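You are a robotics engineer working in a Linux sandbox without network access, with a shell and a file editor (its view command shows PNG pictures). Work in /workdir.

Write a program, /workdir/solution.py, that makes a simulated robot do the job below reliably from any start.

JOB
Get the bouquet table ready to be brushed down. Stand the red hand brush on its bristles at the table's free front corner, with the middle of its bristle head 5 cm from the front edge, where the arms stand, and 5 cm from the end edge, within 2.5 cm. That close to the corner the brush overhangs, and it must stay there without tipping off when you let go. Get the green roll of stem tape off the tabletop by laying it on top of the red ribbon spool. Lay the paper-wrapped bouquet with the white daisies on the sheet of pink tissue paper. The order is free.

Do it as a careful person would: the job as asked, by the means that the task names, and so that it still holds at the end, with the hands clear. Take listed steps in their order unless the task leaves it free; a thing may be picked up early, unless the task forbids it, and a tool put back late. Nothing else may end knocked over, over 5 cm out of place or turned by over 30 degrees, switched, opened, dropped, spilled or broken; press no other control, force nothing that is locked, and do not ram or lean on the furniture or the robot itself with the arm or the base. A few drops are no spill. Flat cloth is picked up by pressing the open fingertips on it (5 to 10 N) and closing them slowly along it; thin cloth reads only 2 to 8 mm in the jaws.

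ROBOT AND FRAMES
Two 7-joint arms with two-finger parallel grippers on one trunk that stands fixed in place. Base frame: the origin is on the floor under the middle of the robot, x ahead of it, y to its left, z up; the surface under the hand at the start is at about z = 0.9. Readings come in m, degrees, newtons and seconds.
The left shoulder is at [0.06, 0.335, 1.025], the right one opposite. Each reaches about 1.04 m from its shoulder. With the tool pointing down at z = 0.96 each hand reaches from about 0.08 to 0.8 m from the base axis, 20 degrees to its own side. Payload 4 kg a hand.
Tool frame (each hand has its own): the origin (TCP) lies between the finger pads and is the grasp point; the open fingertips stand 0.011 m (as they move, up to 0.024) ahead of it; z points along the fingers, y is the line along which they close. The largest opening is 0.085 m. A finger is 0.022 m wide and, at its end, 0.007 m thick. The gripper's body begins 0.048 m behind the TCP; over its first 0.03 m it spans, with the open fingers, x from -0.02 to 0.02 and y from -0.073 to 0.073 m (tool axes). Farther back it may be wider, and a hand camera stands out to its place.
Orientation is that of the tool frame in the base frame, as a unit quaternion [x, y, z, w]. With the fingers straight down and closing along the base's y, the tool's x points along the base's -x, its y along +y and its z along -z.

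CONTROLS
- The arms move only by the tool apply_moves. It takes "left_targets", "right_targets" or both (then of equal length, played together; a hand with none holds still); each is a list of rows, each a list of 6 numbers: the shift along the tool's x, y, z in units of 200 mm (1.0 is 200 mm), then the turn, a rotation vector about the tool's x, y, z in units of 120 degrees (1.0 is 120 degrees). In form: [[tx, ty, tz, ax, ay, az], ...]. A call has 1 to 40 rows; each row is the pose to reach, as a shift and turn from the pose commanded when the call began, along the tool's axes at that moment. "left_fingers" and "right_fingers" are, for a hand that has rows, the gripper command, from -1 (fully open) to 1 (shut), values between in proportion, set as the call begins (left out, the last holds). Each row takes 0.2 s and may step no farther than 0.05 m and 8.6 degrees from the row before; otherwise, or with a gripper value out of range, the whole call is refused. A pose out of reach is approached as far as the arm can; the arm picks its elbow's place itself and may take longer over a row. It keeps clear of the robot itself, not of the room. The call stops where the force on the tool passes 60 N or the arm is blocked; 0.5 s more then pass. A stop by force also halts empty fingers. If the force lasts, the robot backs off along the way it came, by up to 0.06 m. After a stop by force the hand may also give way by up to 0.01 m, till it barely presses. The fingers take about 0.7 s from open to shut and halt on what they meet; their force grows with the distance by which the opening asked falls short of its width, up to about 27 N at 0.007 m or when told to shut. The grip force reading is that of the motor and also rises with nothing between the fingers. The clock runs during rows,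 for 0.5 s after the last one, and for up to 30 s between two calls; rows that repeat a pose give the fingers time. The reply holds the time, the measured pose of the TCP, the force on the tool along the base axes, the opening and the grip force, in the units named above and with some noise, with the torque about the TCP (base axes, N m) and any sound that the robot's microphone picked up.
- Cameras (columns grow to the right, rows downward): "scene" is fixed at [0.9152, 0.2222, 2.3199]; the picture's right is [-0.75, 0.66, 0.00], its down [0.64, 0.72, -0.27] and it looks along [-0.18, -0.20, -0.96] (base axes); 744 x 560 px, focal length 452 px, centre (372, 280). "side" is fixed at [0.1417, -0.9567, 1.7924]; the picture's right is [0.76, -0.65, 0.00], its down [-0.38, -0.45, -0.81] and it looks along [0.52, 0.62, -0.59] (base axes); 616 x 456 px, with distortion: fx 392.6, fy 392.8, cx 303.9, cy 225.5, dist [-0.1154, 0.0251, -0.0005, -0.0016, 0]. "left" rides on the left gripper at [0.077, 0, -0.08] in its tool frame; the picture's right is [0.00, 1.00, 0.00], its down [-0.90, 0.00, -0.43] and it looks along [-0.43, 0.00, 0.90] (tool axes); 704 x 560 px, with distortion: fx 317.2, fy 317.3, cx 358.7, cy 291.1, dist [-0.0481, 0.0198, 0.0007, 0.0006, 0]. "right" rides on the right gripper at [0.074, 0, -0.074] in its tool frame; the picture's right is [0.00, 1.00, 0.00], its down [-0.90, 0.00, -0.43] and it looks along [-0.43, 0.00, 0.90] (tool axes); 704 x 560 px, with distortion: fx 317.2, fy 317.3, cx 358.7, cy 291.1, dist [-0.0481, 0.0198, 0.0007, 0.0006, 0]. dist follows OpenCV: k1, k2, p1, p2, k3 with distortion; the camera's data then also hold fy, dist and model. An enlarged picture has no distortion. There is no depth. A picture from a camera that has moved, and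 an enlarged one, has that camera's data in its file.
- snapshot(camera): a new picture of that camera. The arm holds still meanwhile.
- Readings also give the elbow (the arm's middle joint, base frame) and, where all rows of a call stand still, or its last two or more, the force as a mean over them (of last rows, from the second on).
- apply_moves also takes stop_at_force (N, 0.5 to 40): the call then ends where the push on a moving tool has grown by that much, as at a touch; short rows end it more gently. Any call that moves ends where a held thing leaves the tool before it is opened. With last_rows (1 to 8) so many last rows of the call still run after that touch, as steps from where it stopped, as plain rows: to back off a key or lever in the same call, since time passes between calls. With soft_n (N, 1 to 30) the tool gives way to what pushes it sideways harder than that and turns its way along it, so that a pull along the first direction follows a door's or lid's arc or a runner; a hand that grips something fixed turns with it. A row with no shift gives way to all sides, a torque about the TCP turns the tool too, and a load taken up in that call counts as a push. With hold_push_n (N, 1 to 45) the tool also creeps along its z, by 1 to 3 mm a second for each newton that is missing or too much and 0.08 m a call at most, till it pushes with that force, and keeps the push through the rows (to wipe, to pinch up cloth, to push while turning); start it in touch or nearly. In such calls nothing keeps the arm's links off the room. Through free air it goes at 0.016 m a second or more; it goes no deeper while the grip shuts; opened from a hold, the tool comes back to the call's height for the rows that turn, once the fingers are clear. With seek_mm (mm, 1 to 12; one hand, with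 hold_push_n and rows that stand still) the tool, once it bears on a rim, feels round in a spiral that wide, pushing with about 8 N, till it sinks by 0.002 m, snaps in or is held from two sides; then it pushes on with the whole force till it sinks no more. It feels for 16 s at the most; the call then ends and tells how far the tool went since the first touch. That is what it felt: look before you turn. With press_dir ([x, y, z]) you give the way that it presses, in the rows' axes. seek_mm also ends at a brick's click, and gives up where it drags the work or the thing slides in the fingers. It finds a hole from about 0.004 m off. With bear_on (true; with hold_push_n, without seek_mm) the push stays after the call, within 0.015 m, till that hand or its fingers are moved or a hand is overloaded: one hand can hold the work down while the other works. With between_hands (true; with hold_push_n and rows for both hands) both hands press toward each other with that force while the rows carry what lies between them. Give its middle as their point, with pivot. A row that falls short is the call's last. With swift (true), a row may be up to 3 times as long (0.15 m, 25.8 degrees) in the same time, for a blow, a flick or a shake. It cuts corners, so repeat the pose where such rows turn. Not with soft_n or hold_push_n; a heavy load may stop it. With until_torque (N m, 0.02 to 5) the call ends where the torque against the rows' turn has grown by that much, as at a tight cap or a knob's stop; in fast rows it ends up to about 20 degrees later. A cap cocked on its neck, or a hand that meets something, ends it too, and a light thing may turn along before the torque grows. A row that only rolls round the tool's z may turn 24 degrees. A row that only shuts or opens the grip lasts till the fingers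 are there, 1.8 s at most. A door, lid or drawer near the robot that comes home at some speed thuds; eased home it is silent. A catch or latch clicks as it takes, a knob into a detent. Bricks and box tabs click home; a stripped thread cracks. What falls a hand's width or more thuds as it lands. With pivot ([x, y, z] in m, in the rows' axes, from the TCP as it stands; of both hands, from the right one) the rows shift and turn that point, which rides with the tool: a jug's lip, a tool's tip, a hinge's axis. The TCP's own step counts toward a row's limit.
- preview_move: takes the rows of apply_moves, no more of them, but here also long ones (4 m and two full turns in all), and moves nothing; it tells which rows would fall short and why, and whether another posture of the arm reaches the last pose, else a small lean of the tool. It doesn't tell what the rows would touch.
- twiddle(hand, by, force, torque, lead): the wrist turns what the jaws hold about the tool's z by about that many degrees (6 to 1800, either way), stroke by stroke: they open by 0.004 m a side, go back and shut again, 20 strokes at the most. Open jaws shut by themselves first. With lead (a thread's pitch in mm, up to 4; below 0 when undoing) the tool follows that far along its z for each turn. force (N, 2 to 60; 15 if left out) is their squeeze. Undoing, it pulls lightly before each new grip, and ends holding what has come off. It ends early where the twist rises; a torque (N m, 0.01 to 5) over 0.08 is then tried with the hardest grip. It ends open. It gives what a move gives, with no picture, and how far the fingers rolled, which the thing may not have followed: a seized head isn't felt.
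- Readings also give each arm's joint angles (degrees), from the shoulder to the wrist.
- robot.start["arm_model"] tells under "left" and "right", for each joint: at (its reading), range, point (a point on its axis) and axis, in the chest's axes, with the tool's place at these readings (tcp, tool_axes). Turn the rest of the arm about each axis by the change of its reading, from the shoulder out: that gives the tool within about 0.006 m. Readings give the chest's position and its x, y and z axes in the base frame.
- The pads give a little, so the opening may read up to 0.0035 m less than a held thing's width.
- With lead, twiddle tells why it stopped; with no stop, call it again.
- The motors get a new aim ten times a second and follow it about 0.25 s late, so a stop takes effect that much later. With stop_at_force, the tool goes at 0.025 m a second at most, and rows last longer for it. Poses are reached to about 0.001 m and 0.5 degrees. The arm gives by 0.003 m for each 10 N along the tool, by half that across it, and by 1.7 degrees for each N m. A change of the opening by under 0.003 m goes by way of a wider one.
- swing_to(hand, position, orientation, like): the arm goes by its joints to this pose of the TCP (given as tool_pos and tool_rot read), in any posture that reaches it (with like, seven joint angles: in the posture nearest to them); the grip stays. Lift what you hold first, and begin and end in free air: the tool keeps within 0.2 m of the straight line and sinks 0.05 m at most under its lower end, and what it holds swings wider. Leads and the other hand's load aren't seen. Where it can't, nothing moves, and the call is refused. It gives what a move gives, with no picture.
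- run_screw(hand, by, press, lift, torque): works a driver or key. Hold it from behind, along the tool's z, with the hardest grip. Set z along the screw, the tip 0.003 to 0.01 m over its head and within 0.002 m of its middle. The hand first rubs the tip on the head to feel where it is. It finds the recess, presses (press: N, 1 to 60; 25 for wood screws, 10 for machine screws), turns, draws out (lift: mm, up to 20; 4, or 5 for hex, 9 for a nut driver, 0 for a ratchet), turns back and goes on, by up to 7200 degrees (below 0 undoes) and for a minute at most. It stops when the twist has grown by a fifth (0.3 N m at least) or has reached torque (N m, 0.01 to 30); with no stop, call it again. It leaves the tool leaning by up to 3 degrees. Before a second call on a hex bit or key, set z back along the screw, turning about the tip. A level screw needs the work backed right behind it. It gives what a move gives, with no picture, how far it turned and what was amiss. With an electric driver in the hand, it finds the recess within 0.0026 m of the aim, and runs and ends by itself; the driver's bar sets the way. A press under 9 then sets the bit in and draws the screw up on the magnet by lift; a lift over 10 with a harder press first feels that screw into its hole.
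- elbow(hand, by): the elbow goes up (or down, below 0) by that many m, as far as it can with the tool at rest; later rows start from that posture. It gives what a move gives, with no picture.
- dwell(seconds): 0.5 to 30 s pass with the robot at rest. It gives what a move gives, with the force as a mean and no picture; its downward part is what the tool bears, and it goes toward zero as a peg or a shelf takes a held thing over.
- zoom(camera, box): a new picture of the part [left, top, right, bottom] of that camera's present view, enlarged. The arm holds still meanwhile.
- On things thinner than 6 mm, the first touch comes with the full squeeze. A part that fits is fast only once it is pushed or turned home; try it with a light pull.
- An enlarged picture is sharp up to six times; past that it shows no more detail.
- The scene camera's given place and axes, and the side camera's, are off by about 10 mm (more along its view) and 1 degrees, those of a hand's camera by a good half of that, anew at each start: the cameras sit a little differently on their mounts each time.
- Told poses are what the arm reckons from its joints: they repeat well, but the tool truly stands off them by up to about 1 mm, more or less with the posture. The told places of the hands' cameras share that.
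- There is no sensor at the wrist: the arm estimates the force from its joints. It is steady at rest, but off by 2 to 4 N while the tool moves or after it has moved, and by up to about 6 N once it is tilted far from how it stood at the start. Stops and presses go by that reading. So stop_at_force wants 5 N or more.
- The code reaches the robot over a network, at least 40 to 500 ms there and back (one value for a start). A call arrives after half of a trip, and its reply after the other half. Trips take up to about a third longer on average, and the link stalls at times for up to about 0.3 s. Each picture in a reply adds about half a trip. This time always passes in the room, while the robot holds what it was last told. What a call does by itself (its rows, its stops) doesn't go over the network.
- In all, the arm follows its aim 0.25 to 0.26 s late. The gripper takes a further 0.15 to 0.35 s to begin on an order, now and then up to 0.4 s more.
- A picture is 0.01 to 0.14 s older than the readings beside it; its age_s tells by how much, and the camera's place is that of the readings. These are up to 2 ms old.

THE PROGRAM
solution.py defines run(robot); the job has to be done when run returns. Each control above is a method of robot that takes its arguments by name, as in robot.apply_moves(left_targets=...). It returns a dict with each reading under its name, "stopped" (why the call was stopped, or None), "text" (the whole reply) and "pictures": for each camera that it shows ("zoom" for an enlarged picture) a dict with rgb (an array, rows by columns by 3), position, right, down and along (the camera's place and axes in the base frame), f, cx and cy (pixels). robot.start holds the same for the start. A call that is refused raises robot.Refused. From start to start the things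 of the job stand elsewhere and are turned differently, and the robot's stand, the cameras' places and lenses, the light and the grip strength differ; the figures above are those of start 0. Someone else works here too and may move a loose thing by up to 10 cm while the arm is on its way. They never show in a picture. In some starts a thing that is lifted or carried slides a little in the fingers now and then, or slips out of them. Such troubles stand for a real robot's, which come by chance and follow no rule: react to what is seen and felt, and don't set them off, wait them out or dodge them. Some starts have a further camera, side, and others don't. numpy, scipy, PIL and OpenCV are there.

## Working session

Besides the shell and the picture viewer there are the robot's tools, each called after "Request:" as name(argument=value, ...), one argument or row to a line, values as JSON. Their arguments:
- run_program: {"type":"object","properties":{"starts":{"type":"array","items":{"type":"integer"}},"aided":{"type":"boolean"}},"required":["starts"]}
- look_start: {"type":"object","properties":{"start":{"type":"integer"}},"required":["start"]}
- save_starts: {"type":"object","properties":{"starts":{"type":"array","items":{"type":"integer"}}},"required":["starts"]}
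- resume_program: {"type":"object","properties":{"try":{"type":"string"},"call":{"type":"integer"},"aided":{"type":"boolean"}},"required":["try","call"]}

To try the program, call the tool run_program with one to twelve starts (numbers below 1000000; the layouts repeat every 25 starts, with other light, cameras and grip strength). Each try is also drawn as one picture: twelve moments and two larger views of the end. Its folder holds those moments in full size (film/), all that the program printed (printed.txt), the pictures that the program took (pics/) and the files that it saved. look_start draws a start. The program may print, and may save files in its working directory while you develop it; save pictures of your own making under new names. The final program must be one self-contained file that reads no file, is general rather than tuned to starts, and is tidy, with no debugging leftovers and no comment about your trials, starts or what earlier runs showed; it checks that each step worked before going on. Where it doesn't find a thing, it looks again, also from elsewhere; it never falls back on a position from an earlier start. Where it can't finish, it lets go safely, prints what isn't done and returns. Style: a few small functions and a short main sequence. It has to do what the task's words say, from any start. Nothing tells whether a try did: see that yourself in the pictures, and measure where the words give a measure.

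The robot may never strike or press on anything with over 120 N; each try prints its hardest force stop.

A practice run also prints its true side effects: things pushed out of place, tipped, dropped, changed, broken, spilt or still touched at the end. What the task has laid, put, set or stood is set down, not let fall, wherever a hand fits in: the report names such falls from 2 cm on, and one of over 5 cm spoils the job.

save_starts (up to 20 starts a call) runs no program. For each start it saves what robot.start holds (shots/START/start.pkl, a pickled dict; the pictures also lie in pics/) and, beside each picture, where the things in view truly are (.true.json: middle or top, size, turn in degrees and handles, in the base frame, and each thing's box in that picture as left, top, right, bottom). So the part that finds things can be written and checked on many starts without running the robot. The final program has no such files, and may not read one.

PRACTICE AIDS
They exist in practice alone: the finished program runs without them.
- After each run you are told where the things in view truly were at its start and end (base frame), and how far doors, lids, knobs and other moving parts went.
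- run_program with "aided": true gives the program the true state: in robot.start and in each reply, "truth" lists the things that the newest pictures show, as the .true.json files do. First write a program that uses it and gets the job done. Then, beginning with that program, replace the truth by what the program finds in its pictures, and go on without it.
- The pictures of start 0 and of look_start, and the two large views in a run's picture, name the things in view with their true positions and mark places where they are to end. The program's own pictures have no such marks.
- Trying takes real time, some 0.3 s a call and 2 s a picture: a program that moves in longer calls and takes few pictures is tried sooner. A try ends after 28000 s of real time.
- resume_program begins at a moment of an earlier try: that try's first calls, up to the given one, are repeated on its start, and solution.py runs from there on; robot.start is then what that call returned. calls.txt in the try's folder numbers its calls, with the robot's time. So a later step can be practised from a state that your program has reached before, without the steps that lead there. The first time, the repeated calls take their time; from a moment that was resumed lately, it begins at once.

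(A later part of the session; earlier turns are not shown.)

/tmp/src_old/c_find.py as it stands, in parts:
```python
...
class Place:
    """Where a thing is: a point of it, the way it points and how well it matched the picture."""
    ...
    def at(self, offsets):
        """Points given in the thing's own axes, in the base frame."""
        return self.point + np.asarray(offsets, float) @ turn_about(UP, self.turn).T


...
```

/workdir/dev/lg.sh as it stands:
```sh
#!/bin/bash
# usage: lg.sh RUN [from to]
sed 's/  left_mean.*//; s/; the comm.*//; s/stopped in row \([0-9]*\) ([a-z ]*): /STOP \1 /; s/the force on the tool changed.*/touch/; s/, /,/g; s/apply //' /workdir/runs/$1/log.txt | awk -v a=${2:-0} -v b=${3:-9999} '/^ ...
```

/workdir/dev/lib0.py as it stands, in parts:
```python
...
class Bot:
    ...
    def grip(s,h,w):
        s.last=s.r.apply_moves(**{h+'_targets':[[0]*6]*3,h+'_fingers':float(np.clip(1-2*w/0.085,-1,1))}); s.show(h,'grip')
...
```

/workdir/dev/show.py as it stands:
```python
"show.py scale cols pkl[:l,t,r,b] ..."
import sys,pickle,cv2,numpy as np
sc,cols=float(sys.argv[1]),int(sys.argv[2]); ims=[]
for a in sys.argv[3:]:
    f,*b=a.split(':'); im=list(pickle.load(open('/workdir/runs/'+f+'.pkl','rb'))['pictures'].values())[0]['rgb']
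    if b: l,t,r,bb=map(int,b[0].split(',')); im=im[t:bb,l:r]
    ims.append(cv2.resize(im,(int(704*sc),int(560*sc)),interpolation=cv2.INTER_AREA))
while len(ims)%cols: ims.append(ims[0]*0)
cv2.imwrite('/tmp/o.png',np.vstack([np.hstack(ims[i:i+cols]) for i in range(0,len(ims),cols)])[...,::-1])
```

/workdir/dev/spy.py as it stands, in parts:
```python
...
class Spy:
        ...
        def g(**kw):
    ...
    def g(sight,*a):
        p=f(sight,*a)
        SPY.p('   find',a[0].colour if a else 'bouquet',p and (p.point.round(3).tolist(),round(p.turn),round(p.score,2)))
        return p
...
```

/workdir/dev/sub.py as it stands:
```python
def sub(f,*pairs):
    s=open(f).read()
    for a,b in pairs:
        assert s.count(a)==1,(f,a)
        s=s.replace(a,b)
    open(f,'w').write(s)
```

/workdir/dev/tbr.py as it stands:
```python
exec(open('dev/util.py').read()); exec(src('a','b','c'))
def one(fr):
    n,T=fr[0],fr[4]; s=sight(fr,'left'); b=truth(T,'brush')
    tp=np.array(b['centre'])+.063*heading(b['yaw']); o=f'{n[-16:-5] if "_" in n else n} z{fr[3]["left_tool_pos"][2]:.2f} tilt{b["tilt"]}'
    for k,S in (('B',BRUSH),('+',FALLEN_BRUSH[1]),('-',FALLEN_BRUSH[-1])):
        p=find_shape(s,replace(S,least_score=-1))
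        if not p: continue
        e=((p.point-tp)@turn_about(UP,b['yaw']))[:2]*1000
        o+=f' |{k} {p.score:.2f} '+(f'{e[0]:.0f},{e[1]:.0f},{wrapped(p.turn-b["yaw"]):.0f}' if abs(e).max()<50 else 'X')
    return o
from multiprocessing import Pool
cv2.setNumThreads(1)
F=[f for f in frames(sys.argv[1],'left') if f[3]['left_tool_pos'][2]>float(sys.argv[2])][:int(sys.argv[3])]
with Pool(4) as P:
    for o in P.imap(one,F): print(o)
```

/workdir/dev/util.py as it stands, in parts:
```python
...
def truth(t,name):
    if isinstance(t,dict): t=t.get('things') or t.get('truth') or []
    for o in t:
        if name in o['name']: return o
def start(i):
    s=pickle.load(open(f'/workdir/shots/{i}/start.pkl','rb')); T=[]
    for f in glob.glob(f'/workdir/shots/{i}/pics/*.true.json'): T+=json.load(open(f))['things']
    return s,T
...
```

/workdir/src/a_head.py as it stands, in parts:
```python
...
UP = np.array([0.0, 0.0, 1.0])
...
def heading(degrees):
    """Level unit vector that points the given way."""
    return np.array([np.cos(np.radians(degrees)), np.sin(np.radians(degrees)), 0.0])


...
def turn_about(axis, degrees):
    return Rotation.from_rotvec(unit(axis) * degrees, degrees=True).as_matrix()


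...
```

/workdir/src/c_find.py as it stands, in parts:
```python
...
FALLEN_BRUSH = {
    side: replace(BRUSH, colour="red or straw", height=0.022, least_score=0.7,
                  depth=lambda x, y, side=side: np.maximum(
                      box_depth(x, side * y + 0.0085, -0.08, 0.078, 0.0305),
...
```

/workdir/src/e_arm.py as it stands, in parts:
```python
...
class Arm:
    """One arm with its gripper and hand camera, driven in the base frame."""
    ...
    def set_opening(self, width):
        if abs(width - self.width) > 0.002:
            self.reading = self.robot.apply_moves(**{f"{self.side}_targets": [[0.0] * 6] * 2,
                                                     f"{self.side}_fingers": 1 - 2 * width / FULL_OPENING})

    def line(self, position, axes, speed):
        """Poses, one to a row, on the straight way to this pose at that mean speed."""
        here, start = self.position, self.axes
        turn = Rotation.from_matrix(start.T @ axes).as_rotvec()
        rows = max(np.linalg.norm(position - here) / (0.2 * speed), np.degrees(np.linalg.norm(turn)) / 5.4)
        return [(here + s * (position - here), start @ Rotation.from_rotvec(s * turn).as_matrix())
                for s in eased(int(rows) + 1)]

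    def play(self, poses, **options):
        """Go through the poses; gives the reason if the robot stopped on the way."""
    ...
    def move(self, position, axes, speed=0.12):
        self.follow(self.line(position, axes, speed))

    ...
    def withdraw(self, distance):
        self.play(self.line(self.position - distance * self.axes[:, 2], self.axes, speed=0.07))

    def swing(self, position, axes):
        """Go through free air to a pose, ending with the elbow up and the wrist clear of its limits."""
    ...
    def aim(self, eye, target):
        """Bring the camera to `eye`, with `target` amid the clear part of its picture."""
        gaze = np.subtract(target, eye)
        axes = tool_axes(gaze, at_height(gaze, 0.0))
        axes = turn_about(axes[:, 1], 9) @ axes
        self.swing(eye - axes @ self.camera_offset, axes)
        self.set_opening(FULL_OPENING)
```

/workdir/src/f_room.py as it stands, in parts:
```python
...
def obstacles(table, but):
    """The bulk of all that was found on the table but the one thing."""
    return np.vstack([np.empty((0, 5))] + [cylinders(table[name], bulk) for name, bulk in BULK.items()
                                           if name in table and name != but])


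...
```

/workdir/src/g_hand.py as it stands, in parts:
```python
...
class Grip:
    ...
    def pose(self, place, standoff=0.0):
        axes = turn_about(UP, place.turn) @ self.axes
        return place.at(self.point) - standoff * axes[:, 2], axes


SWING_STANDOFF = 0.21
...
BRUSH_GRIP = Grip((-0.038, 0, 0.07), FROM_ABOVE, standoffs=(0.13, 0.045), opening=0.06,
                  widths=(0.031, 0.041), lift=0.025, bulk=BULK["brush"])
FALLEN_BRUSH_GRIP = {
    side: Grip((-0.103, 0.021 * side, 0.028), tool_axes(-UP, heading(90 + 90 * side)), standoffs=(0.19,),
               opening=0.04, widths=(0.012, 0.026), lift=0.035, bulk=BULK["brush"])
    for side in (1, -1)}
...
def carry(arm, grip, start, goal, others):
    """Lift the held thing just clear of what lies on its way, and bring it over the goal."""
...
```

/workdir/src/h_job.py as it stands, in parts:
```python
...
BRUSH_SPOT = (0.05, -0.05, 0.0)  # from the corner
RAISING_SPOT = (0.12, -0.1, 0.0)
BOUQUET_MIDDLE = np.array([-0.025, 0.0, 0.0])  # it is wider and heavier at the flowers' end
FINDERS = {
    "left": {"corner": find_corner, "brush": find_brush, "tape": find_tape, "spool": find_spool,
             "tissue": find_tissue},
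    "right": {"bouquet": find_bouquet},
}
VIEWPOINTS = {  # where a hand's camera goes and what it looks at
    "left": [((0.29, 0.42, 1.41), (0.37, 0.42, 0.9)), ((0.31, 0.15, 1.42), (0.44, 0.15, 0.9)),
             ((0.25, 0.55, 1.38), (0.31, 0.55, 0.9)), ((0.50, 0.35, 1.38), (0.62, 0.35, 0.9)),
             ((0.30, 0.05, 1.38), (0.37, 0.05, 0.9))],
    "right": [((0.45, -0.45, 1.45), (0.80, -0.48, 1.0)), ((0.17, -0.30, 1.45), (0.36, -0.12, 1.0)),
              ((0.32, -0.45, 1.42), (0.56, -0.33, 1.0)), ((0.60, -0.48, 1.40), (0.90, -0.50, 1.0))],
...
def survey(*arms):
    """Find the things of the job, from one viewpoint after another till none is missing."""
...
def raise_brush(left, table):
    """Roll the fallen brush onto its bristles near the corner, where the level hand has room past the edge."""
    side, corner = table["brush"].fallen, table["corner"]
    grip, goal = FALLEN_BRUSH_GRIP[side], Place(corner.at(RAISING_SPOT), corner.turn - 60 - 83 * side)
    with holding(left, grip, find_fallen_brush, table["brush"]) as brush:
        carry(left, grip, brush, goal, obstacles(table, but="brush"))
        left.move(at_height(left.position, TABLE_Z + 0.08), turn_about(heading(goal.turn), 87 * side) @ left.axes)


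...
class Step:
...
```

```bash
cd /workdir && dev/lg.sh 009_start12 53 217 | grep -v "find white\|find green\|find tissue" | awk '/^[0-9]/{n=$1} n>=112 && n<=172' | cut -c1-140
```

```text
113 swing l 403.5 [0.2405,0.421,1.3106] F [0.9,-0.3,-1.2] w 0.0851 q [-20,-19,11,73,-6,110,28] 
   find tabletop ([0.156,0.505,0.9],0,0.98)
   find red None
   find red or straw None
   find red or straw ([0.287,0.401,0.9],24,0.77)
115 swing l 416.6 [0.2699,0.1506,1.3165] F [0.8,1.7,-0.2] w 0.0851 q [32,-10,-21,68,16,107,-47] 
117 swing l 419.9 [0.2015,0.3401,1.1379] F [0.9,0.6,-0.1] w 0.0851 q [-4,-24,1,107,0,97,-20] 
118 l 421.6 [0.2015,0.3399,1.1378] F [1.4,1.4,-0.1] w 0.0395 q [-4,-24,0,107,0,97,-20]
119 l 422.4 [0.2007,0.3409,1.1177] F [1.3,1.5,1.3] w 0.0395 q [-4,-24,1,111,0,93,-19] 
   find red or straw None
   find red or straw None
121 l 428.5 [0.2002,0.341,1.1578] F [1.3,2.1,-1.2] w 0.0395 q [-4,-24,1,103,0,100,-19] 
   find red or straw None
   find red or straw ([0.29,0.401,0.9],24,0.79)
123 l 434.6 [0.2049,0.3394,1.1184] F [0.1,2.1,-0.4] w 0.0395 q [-4,-23,0,110,0,93,-20] 
   find red or straw None
   find red or straw None
125 l 440.2 [0.2049,0.3402,1.1582] F [0.3,0.7,-1.2] w 0.0395 q [-4,-23,0,103,0,100,-20] 
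   find red or straw None
   find red or straw ([0.289,0.401,0.9],24,0.78)
127 l 446.8 [0.2032,0.3394,1.1173] F [0.9,1.4,0.9] w 0.0395 q [-4,-24,0,111,0,93,-20] 
   find red or straw None
   find red or straw None
129 l 452.6 [0.2031,0.3392,1.1578] F [0.8,1.2,-1.2] w 0.0395 q [-4,-23,0,103,0,100,-20] 
   find red or straw None
   find red or straw ([0.289,0.401,0.9],24,0.77)
131 l 458.9 [0.2035,0.3392,1.1183] F [0.3,1.5,-0.6] w 0.0395 q [-4,-24,0,110,0,93,-20] 
   find red or straw None
   find red or straw None
133 l 465.1 [0.2037,0.3401,1.1588] F [0.5,1.7,-0.5] w 0.0395 q [-4,-23,0,103,0,100,-20] 
   find red or straw None
   find red or straw ([0.288,0.4,0.9],24,0.78)
135 l 471.1 [0.2023,0.339,1.1176] F [0.2,1.0,-0.1] w 0.0395 q [-4,-24,0,111,0,93,-20] 
   find red or straw None
   find red or straw None
137 l 477.0 [0.2025,0.3388,1.1573] F [0.4,1.2,-0.9] w 0.0395 q [-4,-23,0,103,0,100,-20] 
   find red or straw None
   find red or straw ([0.288,0.4,0.9],24,0.79)
139 swing r 484.9 [0.4569,-0.4515,1.3397] F [0.0,-1.8,-3.4] w 0.0851 q [-36,-12,-3,81,-22,70,28] 
   find bouquet None
141 swing r 488.1 [0.1638,-0.306,1.3395] F [2.0,-0.4,-3.9] w 0.0851 q [10,-38,20,81,-19,109,41] 
   find bouquet ([0.394,-0.127,0.9],43,0.73)
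143 l 489.6 [0.2032,0.339,1.1801] F [1.1,1.4,-1.7] w 0.0395 q [-4,-22,0,98,0,104,-20] 
144 swing l 492.9 [0.2403,0.4208,1.311] F [0.8,-0.3,-1.0] w 0.0395 q [-20,-19,11,73,-6,110,28] 
145 l 494.8 [0.2408,0.421,1.3108] F [0.5,0.6,-1.2] w 0.0847 q [-20,-19,11,73,-6,110,28]
   find tabletop ([0.156,0.505,0.9],0,0.98)
   find red None
   find red or straw None
   find red or straw ([0.286,0.4,0.9],24,0.79)
147 swing l 507.1 [0.2697,0.1507,1.317] F [1.8,0.6,-1.5] w 0.0847 q [33,-10,-21,68,16,107,-47] 
149 swing l 510.4 [0.2001,0.3392,1.1383] F [1.4,0.4,0.1] w 0.0851 q [-3,-24,0,107,0,97,-20] 
150 l 512.1 [0.2,0.3391,1.138] F [1.7,0.2,-0.7] w 0.0405 q [-3,-24,0,107,0,97,-20]
151 l 513.0 [0.2012,0.3386,1.1182] F [0.5,0.6,0.4] w 0.0405 q [-3,-24,0,111,0,94,-20] 
   find red or straw None
   find red or straw None
153 l 518.4 [0.2016,0.3385,1.1577] F [-0.2,0.6,-2.0] w 0.0405 q [-3,-23,0,103,0,100,-20] 
   find red or straw None
   find red or straw ([0.29,0.401,0.9],24,0.79)
155 l 524.3 [0.2034,0.3406,1.1184] F [0.5,0.7,0.0] w 0.0405 q [-4,-24,1,110,0,93,-20] 
   find red or straw None
   find red or straw None
157 l 529.5 [0.2044,0.3403,1.1582] F [1.3,0.8,-1.4] w 0.0405 q [-4,-23,1,103,0,100,-20] 
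   find red or straw None
   find red or straw ([0.289,0.401,0.9],24,0.79)
159 l 534.8 [0.2031,0.3404,1.1183] F [1.4,1.1,0.4] w 0.0405 q [-4,-24,0,111,0,93,-20] 
   find red or straw None
   find red or straw None
161 l 539.6 [0.2028,0.3405,1.158] F [1.5,0.4,-1.6] w 0.0405 q [-4,-24,0,103,0,100,-20] 
   find red or straw None
   find red or straw ([0.289,0.401,0.9],24,0.78)
163 l 544.5 [0.2031,0.3395,1.1182] F [1.7,1.2,0.4] w 0.0405 q [-4,-24,0,111,0,93,-20] 
   find red or straw None
   find red or straw None
165 l 549.5 [0.2034,0.3392,1.1582] F [1.4,1.9,-0.5] w 0.0409 q [-4,-23,0,103,0,100,-20] 
   find red or straw None
   find red or straw ([0.289,0.401,0.9],24,0.8)
167 l 554.7 [0.2037,0.3402,1.1178] F [1.2,0.5,-0.1] w 0.0405 q [-4,-24,0,111,0,93,-20] 
   find red or straw None
   find red or straw None
169 l 559.5 [0.2034,0.3399,1.158] F [0.2,0.4,-1.7] w 0.0405 q [-4,-23,0,103,0,100,-20] 
   find red or straw None
   find red or straw ([0.289,0.401,0.9],24,0.8)
171 swing r 566.5 [0.4564,-0.4513,1.3394] F [1.3,0.1,-3.1] w 0.0851 q [-36,-13,-3,81,-22,70,28] 
   find bouquet None
```

```bash
cd /workdir && dev/lg.sh 009_start12 188 210 | grep -v "find white\|find green\|find tissue\|None" | cut -c1-170; grep "^33 " runs/009_start12/log.txt; python3 dev/show.py 0.6 2 009_start12/p028_left 009_start12/p047_left
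```

```text
189 l 610.3 [0.203,0.339,1.1581] F [0.8,1.3,-1.1] w 0.0401 q [-4,-23,0,103,0,100,-20] 
   find red or straw ([0.29,0.401,0.9],24,0.77)
191 l 616.7 [0.2039,0.3402,1.1185] F [0.7,0.5,0.4] w 0.0395 q [-4,-24,0,110,0,93,-20] 
193 l 622.5 [0.204,0.3405,1.1581] F [1.1,1.5,-1.4] w 0.0401 q [-4,-23,0,103,0,100,-20] 
   find red or straw ([0.289,0.401,0.9],24,0.8)
195 l 628.9 [0.2041,0.3404,1.1175] F [0.8,1.3,1.3] w 0.0395 q [-4,-24,0,111,0,93,-20] 
   find red or straw ([0.289,0.4,0.9],24,0.8)
197 l 642.1 [0.203,0.3392,0.9983] F [1.9,1.0,0.7] w 0.0395 q [-4,-21,0,131,0,70,-20] 
198 l 648.4 [0.203,0.3392,0.9278] F [-0.2,1.5,-0.1] w 0.0395 q [-4,-14,0,143,0,52,-20] 
199 l 650.1 [0.2034,0.3389,0.9279] F [2.5,-0.9,0.6] w 0.022 q [-4,-14,0,142,0,52,-20]
      > hand brush [0.233,0.372,0.918] 20.0 90 0.9
200 l 651.8 [0.2024,0.3386,0.9632] F [1.6,1.2,-3.9] w 0.022 q [-4,-18,0,137,0,61,-20]  the left upper arm leant on so: 
      > hand brush [0.234,0.372,0.951] 20.0 90 0.922
201 l 653.1 [0.1972,0.3444,0.9644] F [18.3,-4.5,-5.2] w 0.0224 q [-5,-21,1,138,0,61,-19]  the left upper arm leant on so: 
      > hand brush [0.228,0.379,0.953] 22.0 90 0.925
202 l 659.4 [0.1902,0.3461,0.9778] F [3.5,0.7,-1.2] w 0.0224 q [-84,47,5,134,-25,87,91]  the left upper arm leant on so:  hardest press of base,trunk o: 32 N
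      > hand brush [0.26,0.335,0.953] -3.0 2 0.911
203 l 662.1 [0.1894,0.3455,0.9619] F [1.6,-0.1,0.2] w 0.022 q [-85,51,4,134,-25,84,93] STOP 10 touch
      > hand brush [0.26,0.334,0.939] -3.0 1 0.899
204 l 663.6 [0.1909,0.3442,0.9632] F [2.1,-1.6,2.2] w 0.0405 q [-84,50,4,134,-25,84,92]
      > hand brush [0.26,0.335,0.939] -3.0 0 0.9
205 l 667.1 [0.1174,0.5215,0.9716] F [1.2,-1.5,-1.1] w 0.0405 q [-92,54,8,100,-17,114,86]  hardest press of base,trunk o: 32 N
206 swing r 670.0 [0.4568,-0.4511,1.3393] F [1.0,-2.0,-2.7] w 0.0851 q [-36,-13,-3,81,-22,70,28]  hardest press of base,trunk o: 32 N
208 swing r 673.3 [0.1637,-0.3065,1.339] F [-0.3,-0.9,-3.3] w 0.0851 q [10,-38,20,81,-19,109,41]  hardest press of base,trunk o: 32 N
   find bouquet ([0.388,-0.122,0.9],46,0.73)
210 l 676.8 [0.1177,0.521,1.1805] F [2.2,-0.7,-3.4] w 0.0405 q [-135,57,-76,92,-23,117,13]  hardest press of base,trunk o: 32 N
33 apply l 184.0 [0.2033, 0.3453, 0.9664] F [23.9, 4.1, -3.9] w 0.022 q [9, -21, 10, 138, 4, 61, -26]  the left upper arm leant on so: 
```

View /tmp/o.png

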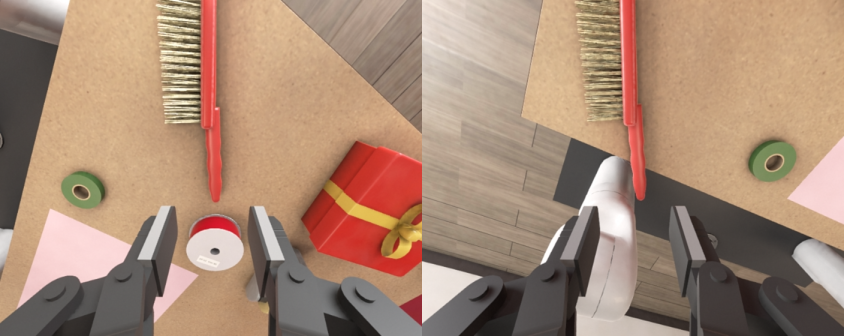

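```bash
cd /workdir && python3 - <<'E'
exec(open('dev/sub.py').read())
sub('src/h_job.py',('''    grip, goal = FALLEN_BRUSH_GRIP[side], Place(corner.at(RAISING_SPOT), corner.turn - 60 - 83 * side)
''','''    grip, goal = FALLEN_BRUSH_GRIP[side], Place(corner.at(RAISING_SPOT[side]), corner.turn - 60 - 90 * side)
'''),('RAISING_SPOT = (0.12, -0.1, 0.0)','RAISING_SPOT = {1: (0.105, -0.1, 0.0), -1: (0.175, -0.09, 0.0)}  # with the handle clear of the arm\'s foot'),
('87 * side','85 * side'))
sub('src/g_hand.py',('heading(90 + 90 * side)','heading(90 + 86 * side)'))
sub('src/c_find.py',('height=0.022, least_score=0.7,\n','height=0.022, least_score=0.7, landmarks=((0, 0), (-0.125, 0)),\n'))
E
cat > dev/e5.py <<'E'


_job=run
def run(robot):
    left, right = Arm(robot, "left"), Arm(robot, "right")
    table=survey(right,left); grip=BRUSH_GRIP; c=table['corner']
    rng=np.random.default_rng(int(robot.start['pictures']['left']['rgb'].sum()))
    s=rng.choice([0.2,0.6,1.0]); side=1 if rng.random()<0.6 else -1
    b=table['brush']; g=Place(b.point+s*(c.at(BRUSH_SPOT)-b.point),b.turn+45*s); print('topple',s,side)
    left.swing(*grip.pose(b,SWING_STANDOFF)); left.set_opening(.06); left.move(*grip.pose(b)); left.set_opening(0)
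    try: carry(left,grip,b,g,obstacles(table,'brush'))
    except Trouble as t: print(t)
    R=turn_about(heading(g.turn),-33*side); p,A=grip.pose(g)
    left.play(left.line(g.point+R@(p-g.point)+0.012*UP,R@A,.05)); left.set_opening(.085); left.withdraw(.13)
    robot.start={**robot.start,**{k:v for k,v in left.reading.items() if k!='pictures'}}
    left.aim(*VIEWPOINTS['left'][0])
    robot.start={**left.reading,'pictures':{h:robot.snapshot(camera=h)['pictures'][h] for h in('left','right')}}
    globals()['tape_lies']=globals()['bouquet_lies']=lambda t:True
    del FINDERS['left']['tissue']; FINDERS['right'].clear(); Step.unseen=lambda s,t:'brush' in s.aim and 'brush' not in t
    _job(robot)
E
dev/build.sh src/*.py dev/e5.py dev/spy.py; python3 - <<'E'
exec(open('/workdir/dev/util.py').read())
for i in range(13):
    s,T=start(i); c=np.array(truth(T,'table')['centre'])+[-.425,.914,0]
    print(i,c[:2].round(2),'spool',(truth(T,'spool')['centre']-c)[:2].round(2),'tape',(truth(T,'stem tape')['centre']-c)[:2].round(2))
E
```

```text
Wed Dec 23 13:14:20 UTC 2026
0 [0.31 0.65] spool [ 0.36 -0.31] tape [ 0.13 -0.38]
1 [0.26 0.6 ] spool [ 0.33 -0.27] tape [ 0.12 -0.39]
2 [0.26 0.6 ] spool [ 0.34 -0.31] tape [ 0.09 -0.39]
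3 [0.16 0.6 ] spool [ 0.34 -0.31] tape [ 0.14 -0.37]
4 [0.16 0.6 ] spool [ 0.37 -0.32] tape [ 0.06 -0.39]
5 [0.16 0.5 ] spool [ 0.34 -0.32] tape [ 0.11 -0.38]
6 [0.21 0.55] spool [ 0.34 -0.26] tape [ 0.13 -0.34]
7 [0.16 0.6 ] spool [ 0.33 -0.07] tape [ 0.16 -0.3 ]
8 [0.16 0.6 ] spool [ 0.34 -0.29] tape [ 0.06 -0.33]
9 [0.16 0.7 ] spool [ 0.34 -0.17] tape [ 0.15 -0.36]
10 [0.31 0.6 ] spool [ 0.31 -0.13] tape [ 0.06 -0.28]
11 [0.16 0.6 ] spool [ 0.32 -0.19] tape [ 0.15 -0.36]
12 [0.16 0.5 ] spool [ 0.34 -0.34] tape [ 0.09 -0.38]
```

Request:
run_program(
  starts=[25,30,32,34,35,37],
  aided=true,
)

```text
start 25: the program ran to its end; ended at 197 s after 66 calls; force stops 0; side effects: none; picture: runs/010_start25/film.png
truly, at the start (base frame, m): hand brush middle [0.54, 0.439, 0.939], turned 90.0 degrees; bouquet table middle [0.735, -0.26, 0.45], turned -90.0 degrees; stem tape middle [0.442, 0.277, 0.906], turned -68.0 degrees; new ribbon spool middle [0.672, 0.341, 0.92], turned -173.0 degrees; wrapped daisy bouquet middle [0.976, -0.459, 1.028], turned -90.0 degrees; tissue paper middle [0.52, 0.0, 0.9], its own corners [[0.36, 0.2, 0.9], [0.36, -0.2, 0.9], [0.68, -0.2, 0.9], [0.68, 0.2, 0.9]], 100% lying open
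truly, at the end (base frame, m): hand brush middle [0.403, 0.563, 0.939], turned 135.0 degrees; bouquet table middle [0.735, -0.26, 0.45], turned -90.0 degrees; stem tape middle [0.441, 0.276, 0.906], turned -68.0 degrees; new ribbon spool middle [0.672, 0.341, 0.92], turned -173.0 degrees; wrapped daisy bouquet middle [0.976, -0.459, 1.028], turned -90.0 degrees; tissue paper middle [0.52, 0.0, 0.9], its own corners [[0.36, 0.2, 0.9], [0.36, -0.2, 0.9], [0.68, -0.2, 0.9], [0.68, 0.2, 0.9]], 100% lying open
topple 0.2 1

start 30: the program ran to its end; ended at 186 s after 61 calls; force stops 0; side effects: none; picture: runs/010_start30/film.png
truly, at the start (base frame, m): hand brush middle [0.39, 0.289, 0.939], turned 90.0 degrees; bouquet table middle [0.585, -0.41, 0.45], turned -90.0 degrees; stem tape middle [0.269, 0.122, 0.906], turned 57.0 degrees; new ribbon spool middle [0.496, 0.18, 0.92], turned -65.0 degrees; wrapped daisy bouquet middle [0.826, -0.609, 1.028], turned -90.0 degrees; tissue paper middle [0.37, -0.15, 0.9], its own corners [[0.21, 0.05, 0.9], [0.21, -0.35, 0.9], [0.53, -0.35, 0.9], [0.53, 0.05, 0.9]], 100% lying open; tape dispenser middle [0.65, 0.15, 0.936], turned -75.0 degrees; box lid middle [0.67, 0.38, 0.972], turned -78.0 degrees; gift box middle [0.67, 0.38, 0.936], turned -78.0 degrees
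truly, at the end (base frame, m): hand brush middle [0.267, 0.428, 0.939], turned 155.0 degrees; bouquet table middle [0.585, -0.41, 0.45], turned -90.0 degrees; stem tape middle [0.269, 0.122, 0.906], turned 57.0 degrees; new ribbon spool middle [0.496, 0.18, 0.92], turned -65.0 degrees; wrapped daisy bouquet middle [0.826, -0.609, 1.028], turned -90.0 degrees; tissue paper middle [0.37, -0.15, 0.9], its own corners [[0.21, 0.05, 0.9], [0.21, -0.35, 0.9], [0.53, -0.35, 0.9], [0.53, 0.05, 0.9]], 100% lying open
topple 0.6 -1

start 32: the program ran to its end; ended at 279 s after 81 calls; force stops 0; side effects: hand brush tipped; picture: runs/010_start32/film.png
truly, at the start (base frame, m): hand brush middle [0.39, 0.389, 0.939], turned 90.0 degrees; bouquet table middle [0.585, -0.31, 0.45], turned -90.0 degrees; stem tape middle [0.316, 0.302, 0.906], turned -95.0 degrees; new ribbon spool middle [0.486, 0.534, 0.92], turned -91.0 degrees; wrapped daisy bouquet middle [0.826, -0.509, 1.028], turned -90.0 degrees; tissue paper middle [0.37, -0.05, 0.9], its own corners [[0.21, 0.15, 0.9], [0.21, -0.25, 0.9], [0.53, -0.25, 0.9], [0.53, 0.15, 0.9]], 100% lying open; tape dispenser middle [0.65, 0.25, 0.936], turned -75.0 degrees; box lid middle [0.67, 0.48, 0.972], turned -78.0 degrees; gift box middle [0.67, 0.48, 0.936], turned -78.0 degrees
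truly, at the end (base frame, m): hand brush middle [0.319, 0.401, 0.922], turned 106.0 degrees; bouquet table middle [0.585, -0.31, 0.45], turned -90.0 degrees; stem tape middle [0.316, 0.302, 0.907], turned -95.0 degrees; new ribbon spool middle [0.486, 0.534, 0.92], turned -91.0 degrees; wrapped daisy bouquet middle [0.826, -0.509, 1.028], turned -90.0 degrees; tissue paper middle [0.37, -0.05, 0.9], its own corners [[0.21, 0.15, 0.9], [0.21, -0.25, 0.9], [0.53, -0.25, 0.9], [0.53, 0.15, 0.9]], 100% lying open
topple 0.2 1
Trying to stand the brush at the corner: what the hand made for is not where it was
Trying to stand the brush at the corner: what the hand made for is not where it was
Trying to stand the brush at the corner: what the hand made for is not where it was
Trying to stand the brush at the corner: what the hand made for is not where it was
Trying to stand the brush at the corner: what the hand made for is not where it was
Trying to stand the brush at the corner: what the hand made for is not where it was
Not done: stand the brush at the corner.

start 34: the program ran to its end; ended at 243 s after 75 calls; force stops 0; side effects: none; picture: runs/010_start34/film.png
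truly, at the start (base frame, m): hand brush middle [0.39, 0.489, 0.939], turned 90.0 degrees; bouquet table middle [0.585, -0.21, 0.45], turned -90.0 degrees; stem tape middle [0.314, 0.349, 0.906], turned 108.0 degrees; new ribbon spool middle [0.496, 0.532, 0.92], turned -89.0 degrees; wrapped daisy bouquet middle [0.826, -0.409, 1.028], turned -90.0 degrees; tissue paper middle [0.37, 0.05, 0.9], its own corners [[0.21, 0.25, 0.9], [0.21, -0.15, 0.9], [0.53, -0.15, 0.9], [0.53, 0.25, 0.9]], 100% lying open; tape dispenser middle [0.65, 0.35, 0.936], turned -75.0 degrees; box lid middle [0.67, 0.58, 0.972], turned -78.0 degrees; gift box middle [0.67, 0.58, 0.936], turned -78.0 degrees
truly, at the end (base frame, m): hand brush middle [0.252, 0.611, 0.939], turned 135.0 degrees; bouquet table middle [0.585, -0.21, 0.45], turned -90.0 degrees; stem tape middle [0.314, 0.349, 0.906], turned 108.0 degrees; new ribbon spool middle [0.482, 0.617, 0.92], turned -89.0 degrees; wrapped daisy bouquet middle [0.826, -0.409, 1.028], turned -90.0 degrees; tissue paper middle [0.37, 0.05, 0.9], its own corners [[0.21, 0.25, 0.9], [0.21, -0.15, 0.9], [0.53, -0.15, 0.9], [0.53, 0.25, 0.9]], 100% lying open
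topple 0.2 -1
Trying to stand the brush at the corner: the fingers touched something on their way in

start 35: the program ran to its end; ended at 188 s after 64 calls; force stops 0; side effects: none; picture: runs/010_start35/film.png
truly, at the start (base frame, m): hand brush middle [0.54, 0.389, 0.939], turned 90.0 degrees; bouquet table middle [0.735, -0.31, 0.45], turned -90.0 degrees; stem tape middle [0.366, 0.32, 0.906], turned -116.0 degrees; new ribbon spool middle [0.623, 0.472, 0.92], turned -92.0 degrees; wrapped daisy bouquet middle [0.976, -0.509, 1.028], turned -90.0 degrees; tissue paper middle [0.52, -0.05, 0.9], its own corners [[0.36, 0.15, 0.9], [0.36, -0.25, 0.9], [0.68, -0.25, 0.9], [0.68, 0.15, 0.9]], 100% lying open
truly, at the end (base frame, m): hand brush middle [0.404, 0.511, 0.939], turned 135.0 degrees; bouquet table middle [0.735, -0.31, 0.45], turned -90.0 degrees; stem tape middle [0.366, 0.32, 0.906], turned -116.0 degrees; new ribbon spool middle [0.623, 0.472, 0.92], turned -92.0 degrees; wrapped daisy bouquet middle [0.976, -0.509, 1.028], turned -90.0 degrees; tissue paper middle [0.52, -0.05, 0.9], its own corners [[0.36, 0.15, 0.9], [0.36, -0.25, 0.9], [0.68, -0.25, 0.9], [0.68, 0.15, 0.9]], 100% lying open
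topple 1.0 -1

start 37: the program ran to its end; ended at 480 s after 89 calls; force stops 0; side effects: hand brush tipped; hand brush is still touched; picture: runs/010_start37/film.png
truly, at the start (base frame, m): hand brush middle [0.39, 0.289, 0.939], turned 90.0 degrees; bouquet table middle [0.585, -0.41, 0.45], turned -90.0 degrees; stem tape middle [0.254, 0.129, 0.906], turned 78.0 degrees; new ribbon spool middle [0.497, 0.166, 0.92], turned -173.0 degrees; wrapped daisy bouquet middle [0.826, -0.608, 1.028], turned -90.0 degrees; tissue paper middle [0.37, -0.15, 0.9], its own corners [[0.21, 0.05, 0.9], [0.21, -0.35, 0.9], [0.53, -0.35, 0.9], [0.53, 0.05, 0.9]], 100% lying open; tape dispenser middle [0.65, 0.15, 0.936], turned -75.0 degrees
truly, at the end (base frame, m): hand brush middle [0.127, 0.24, 0.77], turned 91.0 degrees; bouquet table middle [0.585, -0.41, 0.45], turned -90.0 degrees; stem tape middle [0.254, 0.129, 0.906], turned 78.0 degrees; new ribbon spool middle [0.497, 0.166, 0.92], turned -173.0 degrees; wrapped daisy bouquet middle [0.826, -0.608, 1.028], turned -90.0 degrees; tissue paper middle [0.37, -0.15, 0.9], its own corners [[0.21, 0.05, 0.9], [0.21, -0.35, 0.9], [0.53, -0.35, 0.9], [0.53, 0.05, 0.9]], 100% lying open
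topple 1.0 1
Trying to stand the brush at the corner: no sight of the True
Trying to stand the brush at the corner: no sight of the True
Trying to stand the brush at the corner: no sight of the True
Trying to stand the brush at the corner: no sight of the True
Trying to stand the brush at the corner: no sight of the True
Trying to stand the brush at the corner: no sight of the True
Not done: stand the brush at the corner.
```

```bash
cd /workdir && F='find white\|find green\|find tissue'; dev/lg.sh 010_start37 10 20 | grep -v "$F" | cut -c1-150; echo; dev/lg.sh 010_start32 12 36 | grep -v "$F" | cut -c1-150; echo;  dev/lg.sh 010_start34 12 52 | grep -v "find green\|None" | cut -c1-150; grep -l "leant\|hardest" runs/010*/log.txt; ls runs/010_start32 runs/010_start34 | grep pkl | tr '\n' ' '
```

```text
10 l 30.8 [0.3835,0.3163,0.9693] F [-0.2,-0.1,0.5] w 0.0604 q [5,8,3,114,0,59,-93] 
11 l 33.3 [0.3839,0.3161,0.9697] F [-0.6,-1.7,1.9] w 0.0367 q [5,7,3,114,0,59,-93]
      > hand brush [0.385,0.289,0.939] 90.0 4 0.899
12 l 34.7 [0.3845,0.3176,0.9958] F [0.8,-0.5,-2.2] w 0.0367 q [4,6,3,110,-1,64,-92] 
      > hand brush [0.386,0.29,0.965] 90.0 4 0.924
13 l 38.9 [0.2314,0.4312,0.9945] F [-1.8,-0.1,1.2] w 0.0367 q [-10,-13,16,127,4,65,-112] 
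      > hand brush [0.251,0.413,0.964] 135.0 5 0.923
14 l 40.9 [0.2121,0.4106,0.9769] F [1.1,0.1,-2.3] w 0.0367 q [-26,-34,-12,145,8,48,-125]  left hand out of reach,approa: row 6 (row 6: joint 4 at its 
      > hand brush [0.241,0.402,0.95] 136.0 29 0.907
15 l 42.7 [0.2123,0.4105,0.9768] F [-0.5,3.3,1.0] w 0.0852 q [-26,-35,-12,145,8,48,-126]
      > hand brush [0.213,0.364,0.93] 151.0 135 0.885
16 l 45.3 [0.1738,0.3714,1.0954] F [-1.4,0.5,0.2] w 0.0852 q [-24,-46,-13,124,4,80,-123] 
      > hand brush [0.127,0.24,0.77] 91.0 177 0.723
17 l 46.7 [0.1743,0.3718,1.1794] F [-0.8,0.7,0.1] w 0.0852 q [-24,-42,-11,108,6,92,-121] 
18 swing l 55.0 [0.2403,0.4197,1.3111] F [-0.9,0.5,0.7] w 0.0852 q [-19,-20,11,74,-5,110,28] 

12 l 40.5 [0.3866,0.4162,0.995] F [-1.8,-0.5,-3.1] w 0.0363 q [-14,8,1,108,0,64,-76] 
      > hand brush [0.387,0.389,0.964] 91.0 2 0.924
13 l 42.1 [0.3566,0.4361,0.9945] F [0.0,-0.7,-2.7] w 0.0363 q [-16,4,4,112,0,63,-80] 
      > hand brush [0.362,0.409,0.963] 99.0 2 0.923
14 l 47.5 [0.3196,0.4303,0.9708] F [-0.1,-0.5,-1.6] w 0.0363 q [-139,32,-131,145,50,31,-128] 
      > hand brush [0.341,0.406,0.945] 100.0 35 0.902
15 l 49.8 [0.3197,0.4301,0.9713] F [-2.0,-0.4,0.6] w 0.085 q [-138,32,-131,145,49,31,-128]
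      > hand brush [0.319,0.401,0.922] 106.0 88 0.898
16 l 52.6 [0.2494,0.418,1.0801] F [0.4,-0.1,-0.9] w 0.085 q [-146,49,-159,130,32,68,-121] 
      > hand brush [0.319,0.401,0.922] 106.0 89 0.899
17 l 54.5 [0.2498,0.4174,1.1797] F [-1.2,0.1,-0.5] w 0.085 q [-145,45,-163,112,28,82,-116] 
18 swing l 63.2 [0.2412,0.4207,1.3109] F [-0.7,-0.4,-0.8] w 0.085 q [-21,-19,10,73,-6,110,28] 
   find tabletop ([0.157,0.605,0.9],0,0.99)
   find red None
   find red or straw ([0.301,0.462,0.9],106,0.8)
   find red or straw None
22 swing l 77.8 [0.3092,0.3566,1.1378] F [-1.0,0.3,0.3] w 0.085 q [-3,-9,2,98,0,91,84] 
23 l 79.7 [0.3092,0.3568,1.138] F [-1.2,-0.1,0.2] w 0.0406 q [-3,-9,2,98,0,91,84]
24 l 81.0 [0.3092,0.3571,1.1179] F [0.4,0.2,0.6] w 0.0406 q [-3,-9,3,101,0,88,84] 
   find red or straw None
   find red or straw None
26 l 88.3 [0.3089,0.3574,1.1584] F [-0.4,-1.3,-1.2] w 0.0406 q [-3,-9,3,94,0,95,84] 
   find red or straw None
   find red or straw None
28 l 95.1 [0.3093,0.3575,1.1791] F [-0.6,0.1,-0.4] w 0.0406 q [-3,-8,3,90,0,99,84] 
29 swing l 99.0 [0.2411,0.4197,1.311] F [0.4,-0.3,0.4] w 0.0406 q [-22,-20,10,74,-6,110,29] 
30 l 101.1 [0.2406,0.4192,1.3108] F [0.7,0.2,0.0] w 0.085 q [-22,-20,10,74,-6,110,29]
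   find tabletop ([0.156,0.603,0.9],0,0.99)
   find red None
   find red or straw ([0.301,0.461,0.9],106,0.8)
   find red or straw None
32 swing l 113.9 [0.3095,0.3558,1.1378] F [-0.1,1.0,-0.9] w 0.085 q [-3,-9,3,97,0,91,84] 
33 l 115.8 [0.3095,0.356,1.1377] F [-0.6,1.4,-0.3] w 0.0402 q [-3,-9,3,97,0,91,84]
34 l 116.8 [0.3092,0.3564,1.1175] F [-1.2,-0.1,0.9] w 0.0402 q [-3,-9,2,101,1,88,83] 
   find red or straw None
   find red or straw None
36 l 124.0 [0.3083,0.3559,1.1584] F [-0.5,0.0,-1.5] w 0.0402 q [-3,-9,3,94,1,95,83] 

12 l 37.6 [0.3888,0.5143,0.9706] F [0.2,1.1,-1.1] w 0.0364 q [-27,14,3,105,-1,61,-60]
      > hand brush [0.389,0.489,0.939] 90.0 1 0.9
13 l 39.1 [0.389,0.5143,0.9941] F [0.0,1.7,-4.3] w 0.0364 q [-27,13,3,102,-1,65,-60] 
      > hand brush [0.389,0.489,0.963] 90.0 1 0.923
14 l 40.6 [0.3591,0.5353,0.9954] F [-1.7,1.0,-1.5] w 0.0364 q [-30,11,6,104,-1,65,-64] 
      > hand brush [0.363,0.511,0.964] 99.0 1 0.924
15 l 42.7 [0.3976,0.541,0.9707] F [-1.0,0.0,-1.9] w 0.036 q [-23,39,5,73,7,99,-73] 
      > hand brush [0.384,0.513,0.943] 100.0 32 0.898
16 l 44.6 [0.3975,0.5409,0.9708] F [-1.3,1.7,0.3] w 0.0852 q [-23,39,5,73,7,99,-73]
      > hand brush [0.41,0.517,0.918] 97.0 90 0.9
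17 l 47.0 [0.4476,0.5494,1.0503] F [-1.2,3.3,-1.2] w 0.0852 q [-16,44,22,50,-2,118,-65]  left hand out of reach,approa: row 7 (row 7: joint 6 at its e
18 l 47.9 [0.4475,0.5496,1.0515] F [-0.2,3.2,-1.4] w 0.0852 q [-16,44,22,50,-2,118,-65] 
19 swing l 53.5 [0.2411,0.4208,1.3107] F [-1.5,1.8,0.7] w 0.0852 q [-19,-19,11,74,-6,110,28] 
   find tabletop ([0.168,0.702,0.9],-1,0.99)
   find red or straw ([0.414,0.575,0.9],96,0.87)
   find white ([0.509,0.526,0.9],0,0.94)
   find white ([0.509,0.526,0.9],0,0.94)
23 swing l 68.7 [0.4452,0.475,1.1382] F [-2.5,1.7,1.9] w 0.0852 q [-17,13,4,74,-1,92,-78] 
24 l 70.4 [0.4451,0.475,1.1383] F [-1.5,1.5,1.3] w 0.0404 q [-17,13,5,74,-1,92,-78]
25 l 71.3 [0.4453,0.4748,1.1175] F [0.0,0.8,-0.7] w 0.04 q [-17,13,5,78,-1,89,-78] 
   find red or straw ([0.408,0.589,0.9],97,0.86)
27 l 77.6 [0.4419,0.4903,1.1181] F [1.1,-0.7,-0.5] w 0.0404 q [-19,14,5,77,-2,89,-76] 
   find red or straw ([0.408,0.59,0.9],97,0.85)
29 l 92.1 [0.4425,0.4905,0.9984] F [-0.7,1.7,0.6] w 0.04 q [-19,17,6,95,-2,68,-76] 
30 l 95.6 [0.4414,0.4907,0.9569] F [-0.7,0.1,-1.5] w 0.04 q [-18,19,6,100,-2,60,-76] STOP 14 touch
      > ribbon spool [0.482,0.617,0.92] -89.0 0 0.9
31 l 99.1 [0.4404,0.4896,1.1469] F [-1.5,0.9,-1.4] w 0.0404 q [-17,13,7,73,-2,94,-76] 
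32 l 100.2 [0.4418,0.49,1.1801] F [0.9,1.2,-1.7] w 0.0404 q [-17,14,8,66,-2,100,-76] 
33 swing l 106.3 [0.2419,0.4198,1.311] F [-0.6,0.6,1.7] w 0.0404 q [-19,-20,11,74,-5,110,27] 
34 l 108.2 [0.242,0.4199,1.3109] F [-0.7,0.6,1.8] w 0.0852 q [-19,-20,11,74,-5,110,27]
   find tabletop ([0.169,0.703,0.9],-1,0.98)
   find red or straw ([0.415,0.576,0.9],96,0.88)
   find white ([0.496,0.614,0.9],0,0.94)
   find white ([0.496,0.614,0.9],0,0.94)
36 swing l 123.2 [0.4465,0.4753,1.1377] F [0.3,1.6,-0.3] w 0.0852 q [-17,13,5,74,-1,92,-78] 
37 l 124.9 [0.4464,0.4753,1.1379] F [0.2,1.3,-0.8] w 0.0396 q [-17,13,5,74,-1,92,-78]
38 l 125.8 [0.4458,0.476,1.1177] F [-2.0,-0.1,-0.1] w 0.0396 q [-17,14,5,78,-1,89,-78] 
   find red or straw ([0.408,0.591,0.9],97,0.86)
40 l 132.2 [0.4416,0.4914,1.1184] F [0.5,-0.8,0.8] w 0.0396 q [-19,14,6,78,-2,89,-76] 
   find red or straw ([0.409,0.589,0.9],97,0.85)
42 l 146.7 [0.4421,0.4905,1.0006] F [-0.8,-0.1,0.6] w 0.0396 q [-18,17,6,95,-2,68,-76] 
43 l 153.2 [0.4429,0.4894,0.9284] F [0.2,0.3,1.0] w 0.0396 q [-20,22,4,103,-2,56,-76] 
44 l 154.7 [0.4429,0.4894,0.9287] F [-0.1,-0.1,1.5] w 0.022 q [-20,22,4,103,-2,56,-76]
      > hand brush [0.418,0.518,0.918] 97.0 90 0.9
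45 l 156.4 [0.4419,0.4896,0.9629] F [0.0,0.3,-3.7] w 0.022 q [-20,19,4,99,-2,62,-76] 
      > hand brush [0.418,0.518,0.952] 97.0 90 0.932
46 l 161.7 [0.2618,0.5408,0.963] F [-1.5,0.6,-4.1] w 0.022 q [-41,4,5,120,0,57,14] 
      > hand brush [0.279,0.573,0.952] 29.0 90 0.934
47 l 165.6 [0.2622,0.5411,0.9795] F [-2.9,6.0,4.9] w 0.022 q [-84,52,0,99,-37,108,69] 
      > hand brush [0.295,0.548,0.959] 26.0 5 0.917
48 l 168.4 [0.2624,0.5407,0.9599] F [-1.3,4.4,5.1] w 0.022 q [-84,54,0,99,-37,106,71] STOP 10 touch
      > hand brush [0.296,0.547,0.939] 26.0 5 0.899
49 l 169.9 [0.2624,0.5406,0.9601] F [-1.9,3.3,6.5] w 0.0404 q [-84,54,0,99,-37,106,71]
      > hand brush [0.294,0.55,0.939] 26.0 0 0.9
50 l 173.1 [0.1768,0.6933,0.9762] F [-1.1,2.8,5.5] w 0.0404 q [-115,82,-64,60,-5,118,19]  left hand out of reach,approa: row 12 (row 12: joint 6 at it
51 l 174.7 [0.1754,0.6955,1.0279] F [-0.8,2.2,5.3] w 0.0404 q [-118,83,-78,60,-3,118,6]  left hand out of reach,approa: row 4 (row 4: joint 6 at its e
52 swing l 180.1 [0.2416,0.4196,1.3112] F [-1.0,-0.5,0.3] w 0.0404 q [-21,-19,10,73,-6,110,28] 
p003_right.pkl p005_left.pkl p007_left.pkl p019_left.pkl p020_right.pkl p021_left.pkl p025_left.pkl p027_left.pkl p031_left.pkl p035_left.pkl p037_left.pkl p041_left.pkl p045_left.pkl p047_left.pkl p051_left.pkl p055_left.pkl p057_left.pkl p061_left.pkl p065_left.pkl p067_left.pkl p071_left.pkl p075_left.pkl p077_left.pkl p081_left.pkl start.pkl p003_right.pkl p006_left.pkl p008_left.pkl p020_left.pkl p021_right.pkl p022_left.pkl p026_left.pkl p028_left.pkl p035_left.pkl p039_left.pkl p041_left.pkl p054_left.pkl p057_left.pkl p062_left.pkl p064_left.pkl p075_left.pkl start.pkl 
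```

```bash
cd /workdir && python3 dev/tbr.py '010_start3[24]' 0 9; python3 dev/tbr.py '010_start[23][05]' 0 30; python3 dev/show.py 0.6 3 010_start32/p025_left 010_start32/p027_left 010_start34/p028_left
```

```text
tart32/p005 z1.31 tilt0 |B 0.92 2,4,1 |+ 0.46 -1,2,12 |- 0.60 -8,-0,-7
tart32/p007 z1.32 tilt0 |B 0.86 -2,2,0
tart32/p019 z1.31 tilt89 |B 0.55 17,25,0 |+ 0.79 3,1,-1 |- 0.53 3,-15,-2
tart32/p021 z1.31 tilt89 |B 0.55 16,25,0 |+ 0.79 3,1,-1 |- 0.53 3,-15,-2
tart32/p025 z1.12 tilt89 |B 0.47 X |+ 0.63 4,-3,-1
tart32/p027 z1.16 tilt89 |B 0.48 -9,24,0 |+ 0.65 6,-3,-1
tart32/p031 z1.31 tilt89 |B 0.55 17,25,0 |+ 0.80 3,1,-1 |- 0.52 1,2,178
tart32/p035 z1.12 tilt89 |B 0.47 X |+ 0.61 4,-3,-1
tart32/p037 z1.16 tilt89 |B 0.48 -8,24,0 |+ 0.66 7,-3,-1
tart25/p006 z1.31 tilt0 |B 0.90 2,8,3 |+ 0.55 -3,-9,-176 |- 0.62 -5,-9,-3
tart25/p008 z1.32 tilt0 |B 0.86 -5,7,2 |+ 0.50 X |- 0.59 15,-8,-4
tart25/p020 z1.31 tilt90 |B 0.65 X |+ 0.75 2,3,1 |- 0.50 -1,3,175
tart25/p022 z1.31 tilt90 |B 0.65 X |+ 0.75 3,4,1 |- 0.50 -1,4,175
tart25/p024 z1.32 tilt90 |B 0.65 -5,31,-5 |+ 0.70 4,6,1
tart25/p028 z1.12 tilt90 |+ 0.82 5,-1,0
tart25/p041 z1.31 tilt0 |B 0.85 2,0,1
tart25/p043 z1.32 tilt0 |B 0.88 8,6,3 |+ 0.52 -45,-25,10 |- 0.58 -44,-10,-3
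tart25/p046 z1.10 tilt0 |+ 0.58 4,13,3 |- 0.44 X
tart25/p051 z1.10 tilt0 |B 0.91 -4,-0,1
tart25/p053 z1.01 tilt0 |B 0.92 -2,-1,1 |+ 0.43 33,9,12 |- 0.46 32,-6,-11
tart25/p064 z1.31 tilt0 |B 0.93 2,5,2 |+ 0.48 0,-4,14 |- 0.58 -4,-7,-5
tart25/p066 z1.32 tilt0 |B 0.72 -3,12,4 |- 0.47 11,-12,-3
tart30/p006 z1.31 tilt0 |B 0.95 3,8,1 |+ 0.46 X |- 0.59 -2,2,-7
tart30/p008 z1.32 tilt0 |B 0.91 -0,5,0
tart30/p020 z1.31 tilt90 |B 0.54 14,-18,-1 |+ 0.49 3,19,2 |- 0.86 3,3,0
tart30/p022 z1.31 tilt90 |B 0.54 23,-18,-1 |+ 0.50 3,19,2 |- 0.86 3,3,0
tart30/p026 z1.12 tilt90 |- 0.86 -1,1,0
tart30/p039 z1.31 tilt0 |B 0.86 -4,5,0 |+ 0.49 -20,-10,5 |- 0.57 X
tart30/p042 z1.10 tilt0 |B 0.74 X |- 0.53 33,-21,-3
tart30/p047 z1.10 tilt0 |B 0.90 -3,2,0 |+ 0.52 X |- 0.52 X
tart30/p049 z1.02 tilt0 |B 0.90 -1,2,0 |+ 0.47 3,11,12 |- 0.45 3,-3,-11
tart30/p061 z1.31 tilt0 |B 0.79 7,2,0 |+ 0.52 -2,-4,7 |- 0.58 X
tart35/p006 z1.31 tilt0 |B 0.84 2,7,2 |+ 0.46 3,-8,14 |- 0.59 6,-7,-3
tart35/p008 z1.32 tilt0 |B 0.81 -1,3,1 |- 0.59 9,-11,-5
tart35/p020 z1.31 tilt90 |B 0.56 23,10,6 |+ 0.50 X |- 0.82 2,-1,0
tart35/p022 z1.31 tilt90 |B 0.56 23,10,6 |+ 0.51 1,14,3 |- 0.82 2,-1,0
tart35/p026 z1.12 tilt90 |- 0.87 2,2,1
tart35/p028 z1.12 tilt90 |- 0.86 3,3,1
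tart35/p041 z1.31 tilt0 |B 0.79 -1,-1,-1 |+ 0.52 6,-13,5 |- 0.54 3,3,-7
```

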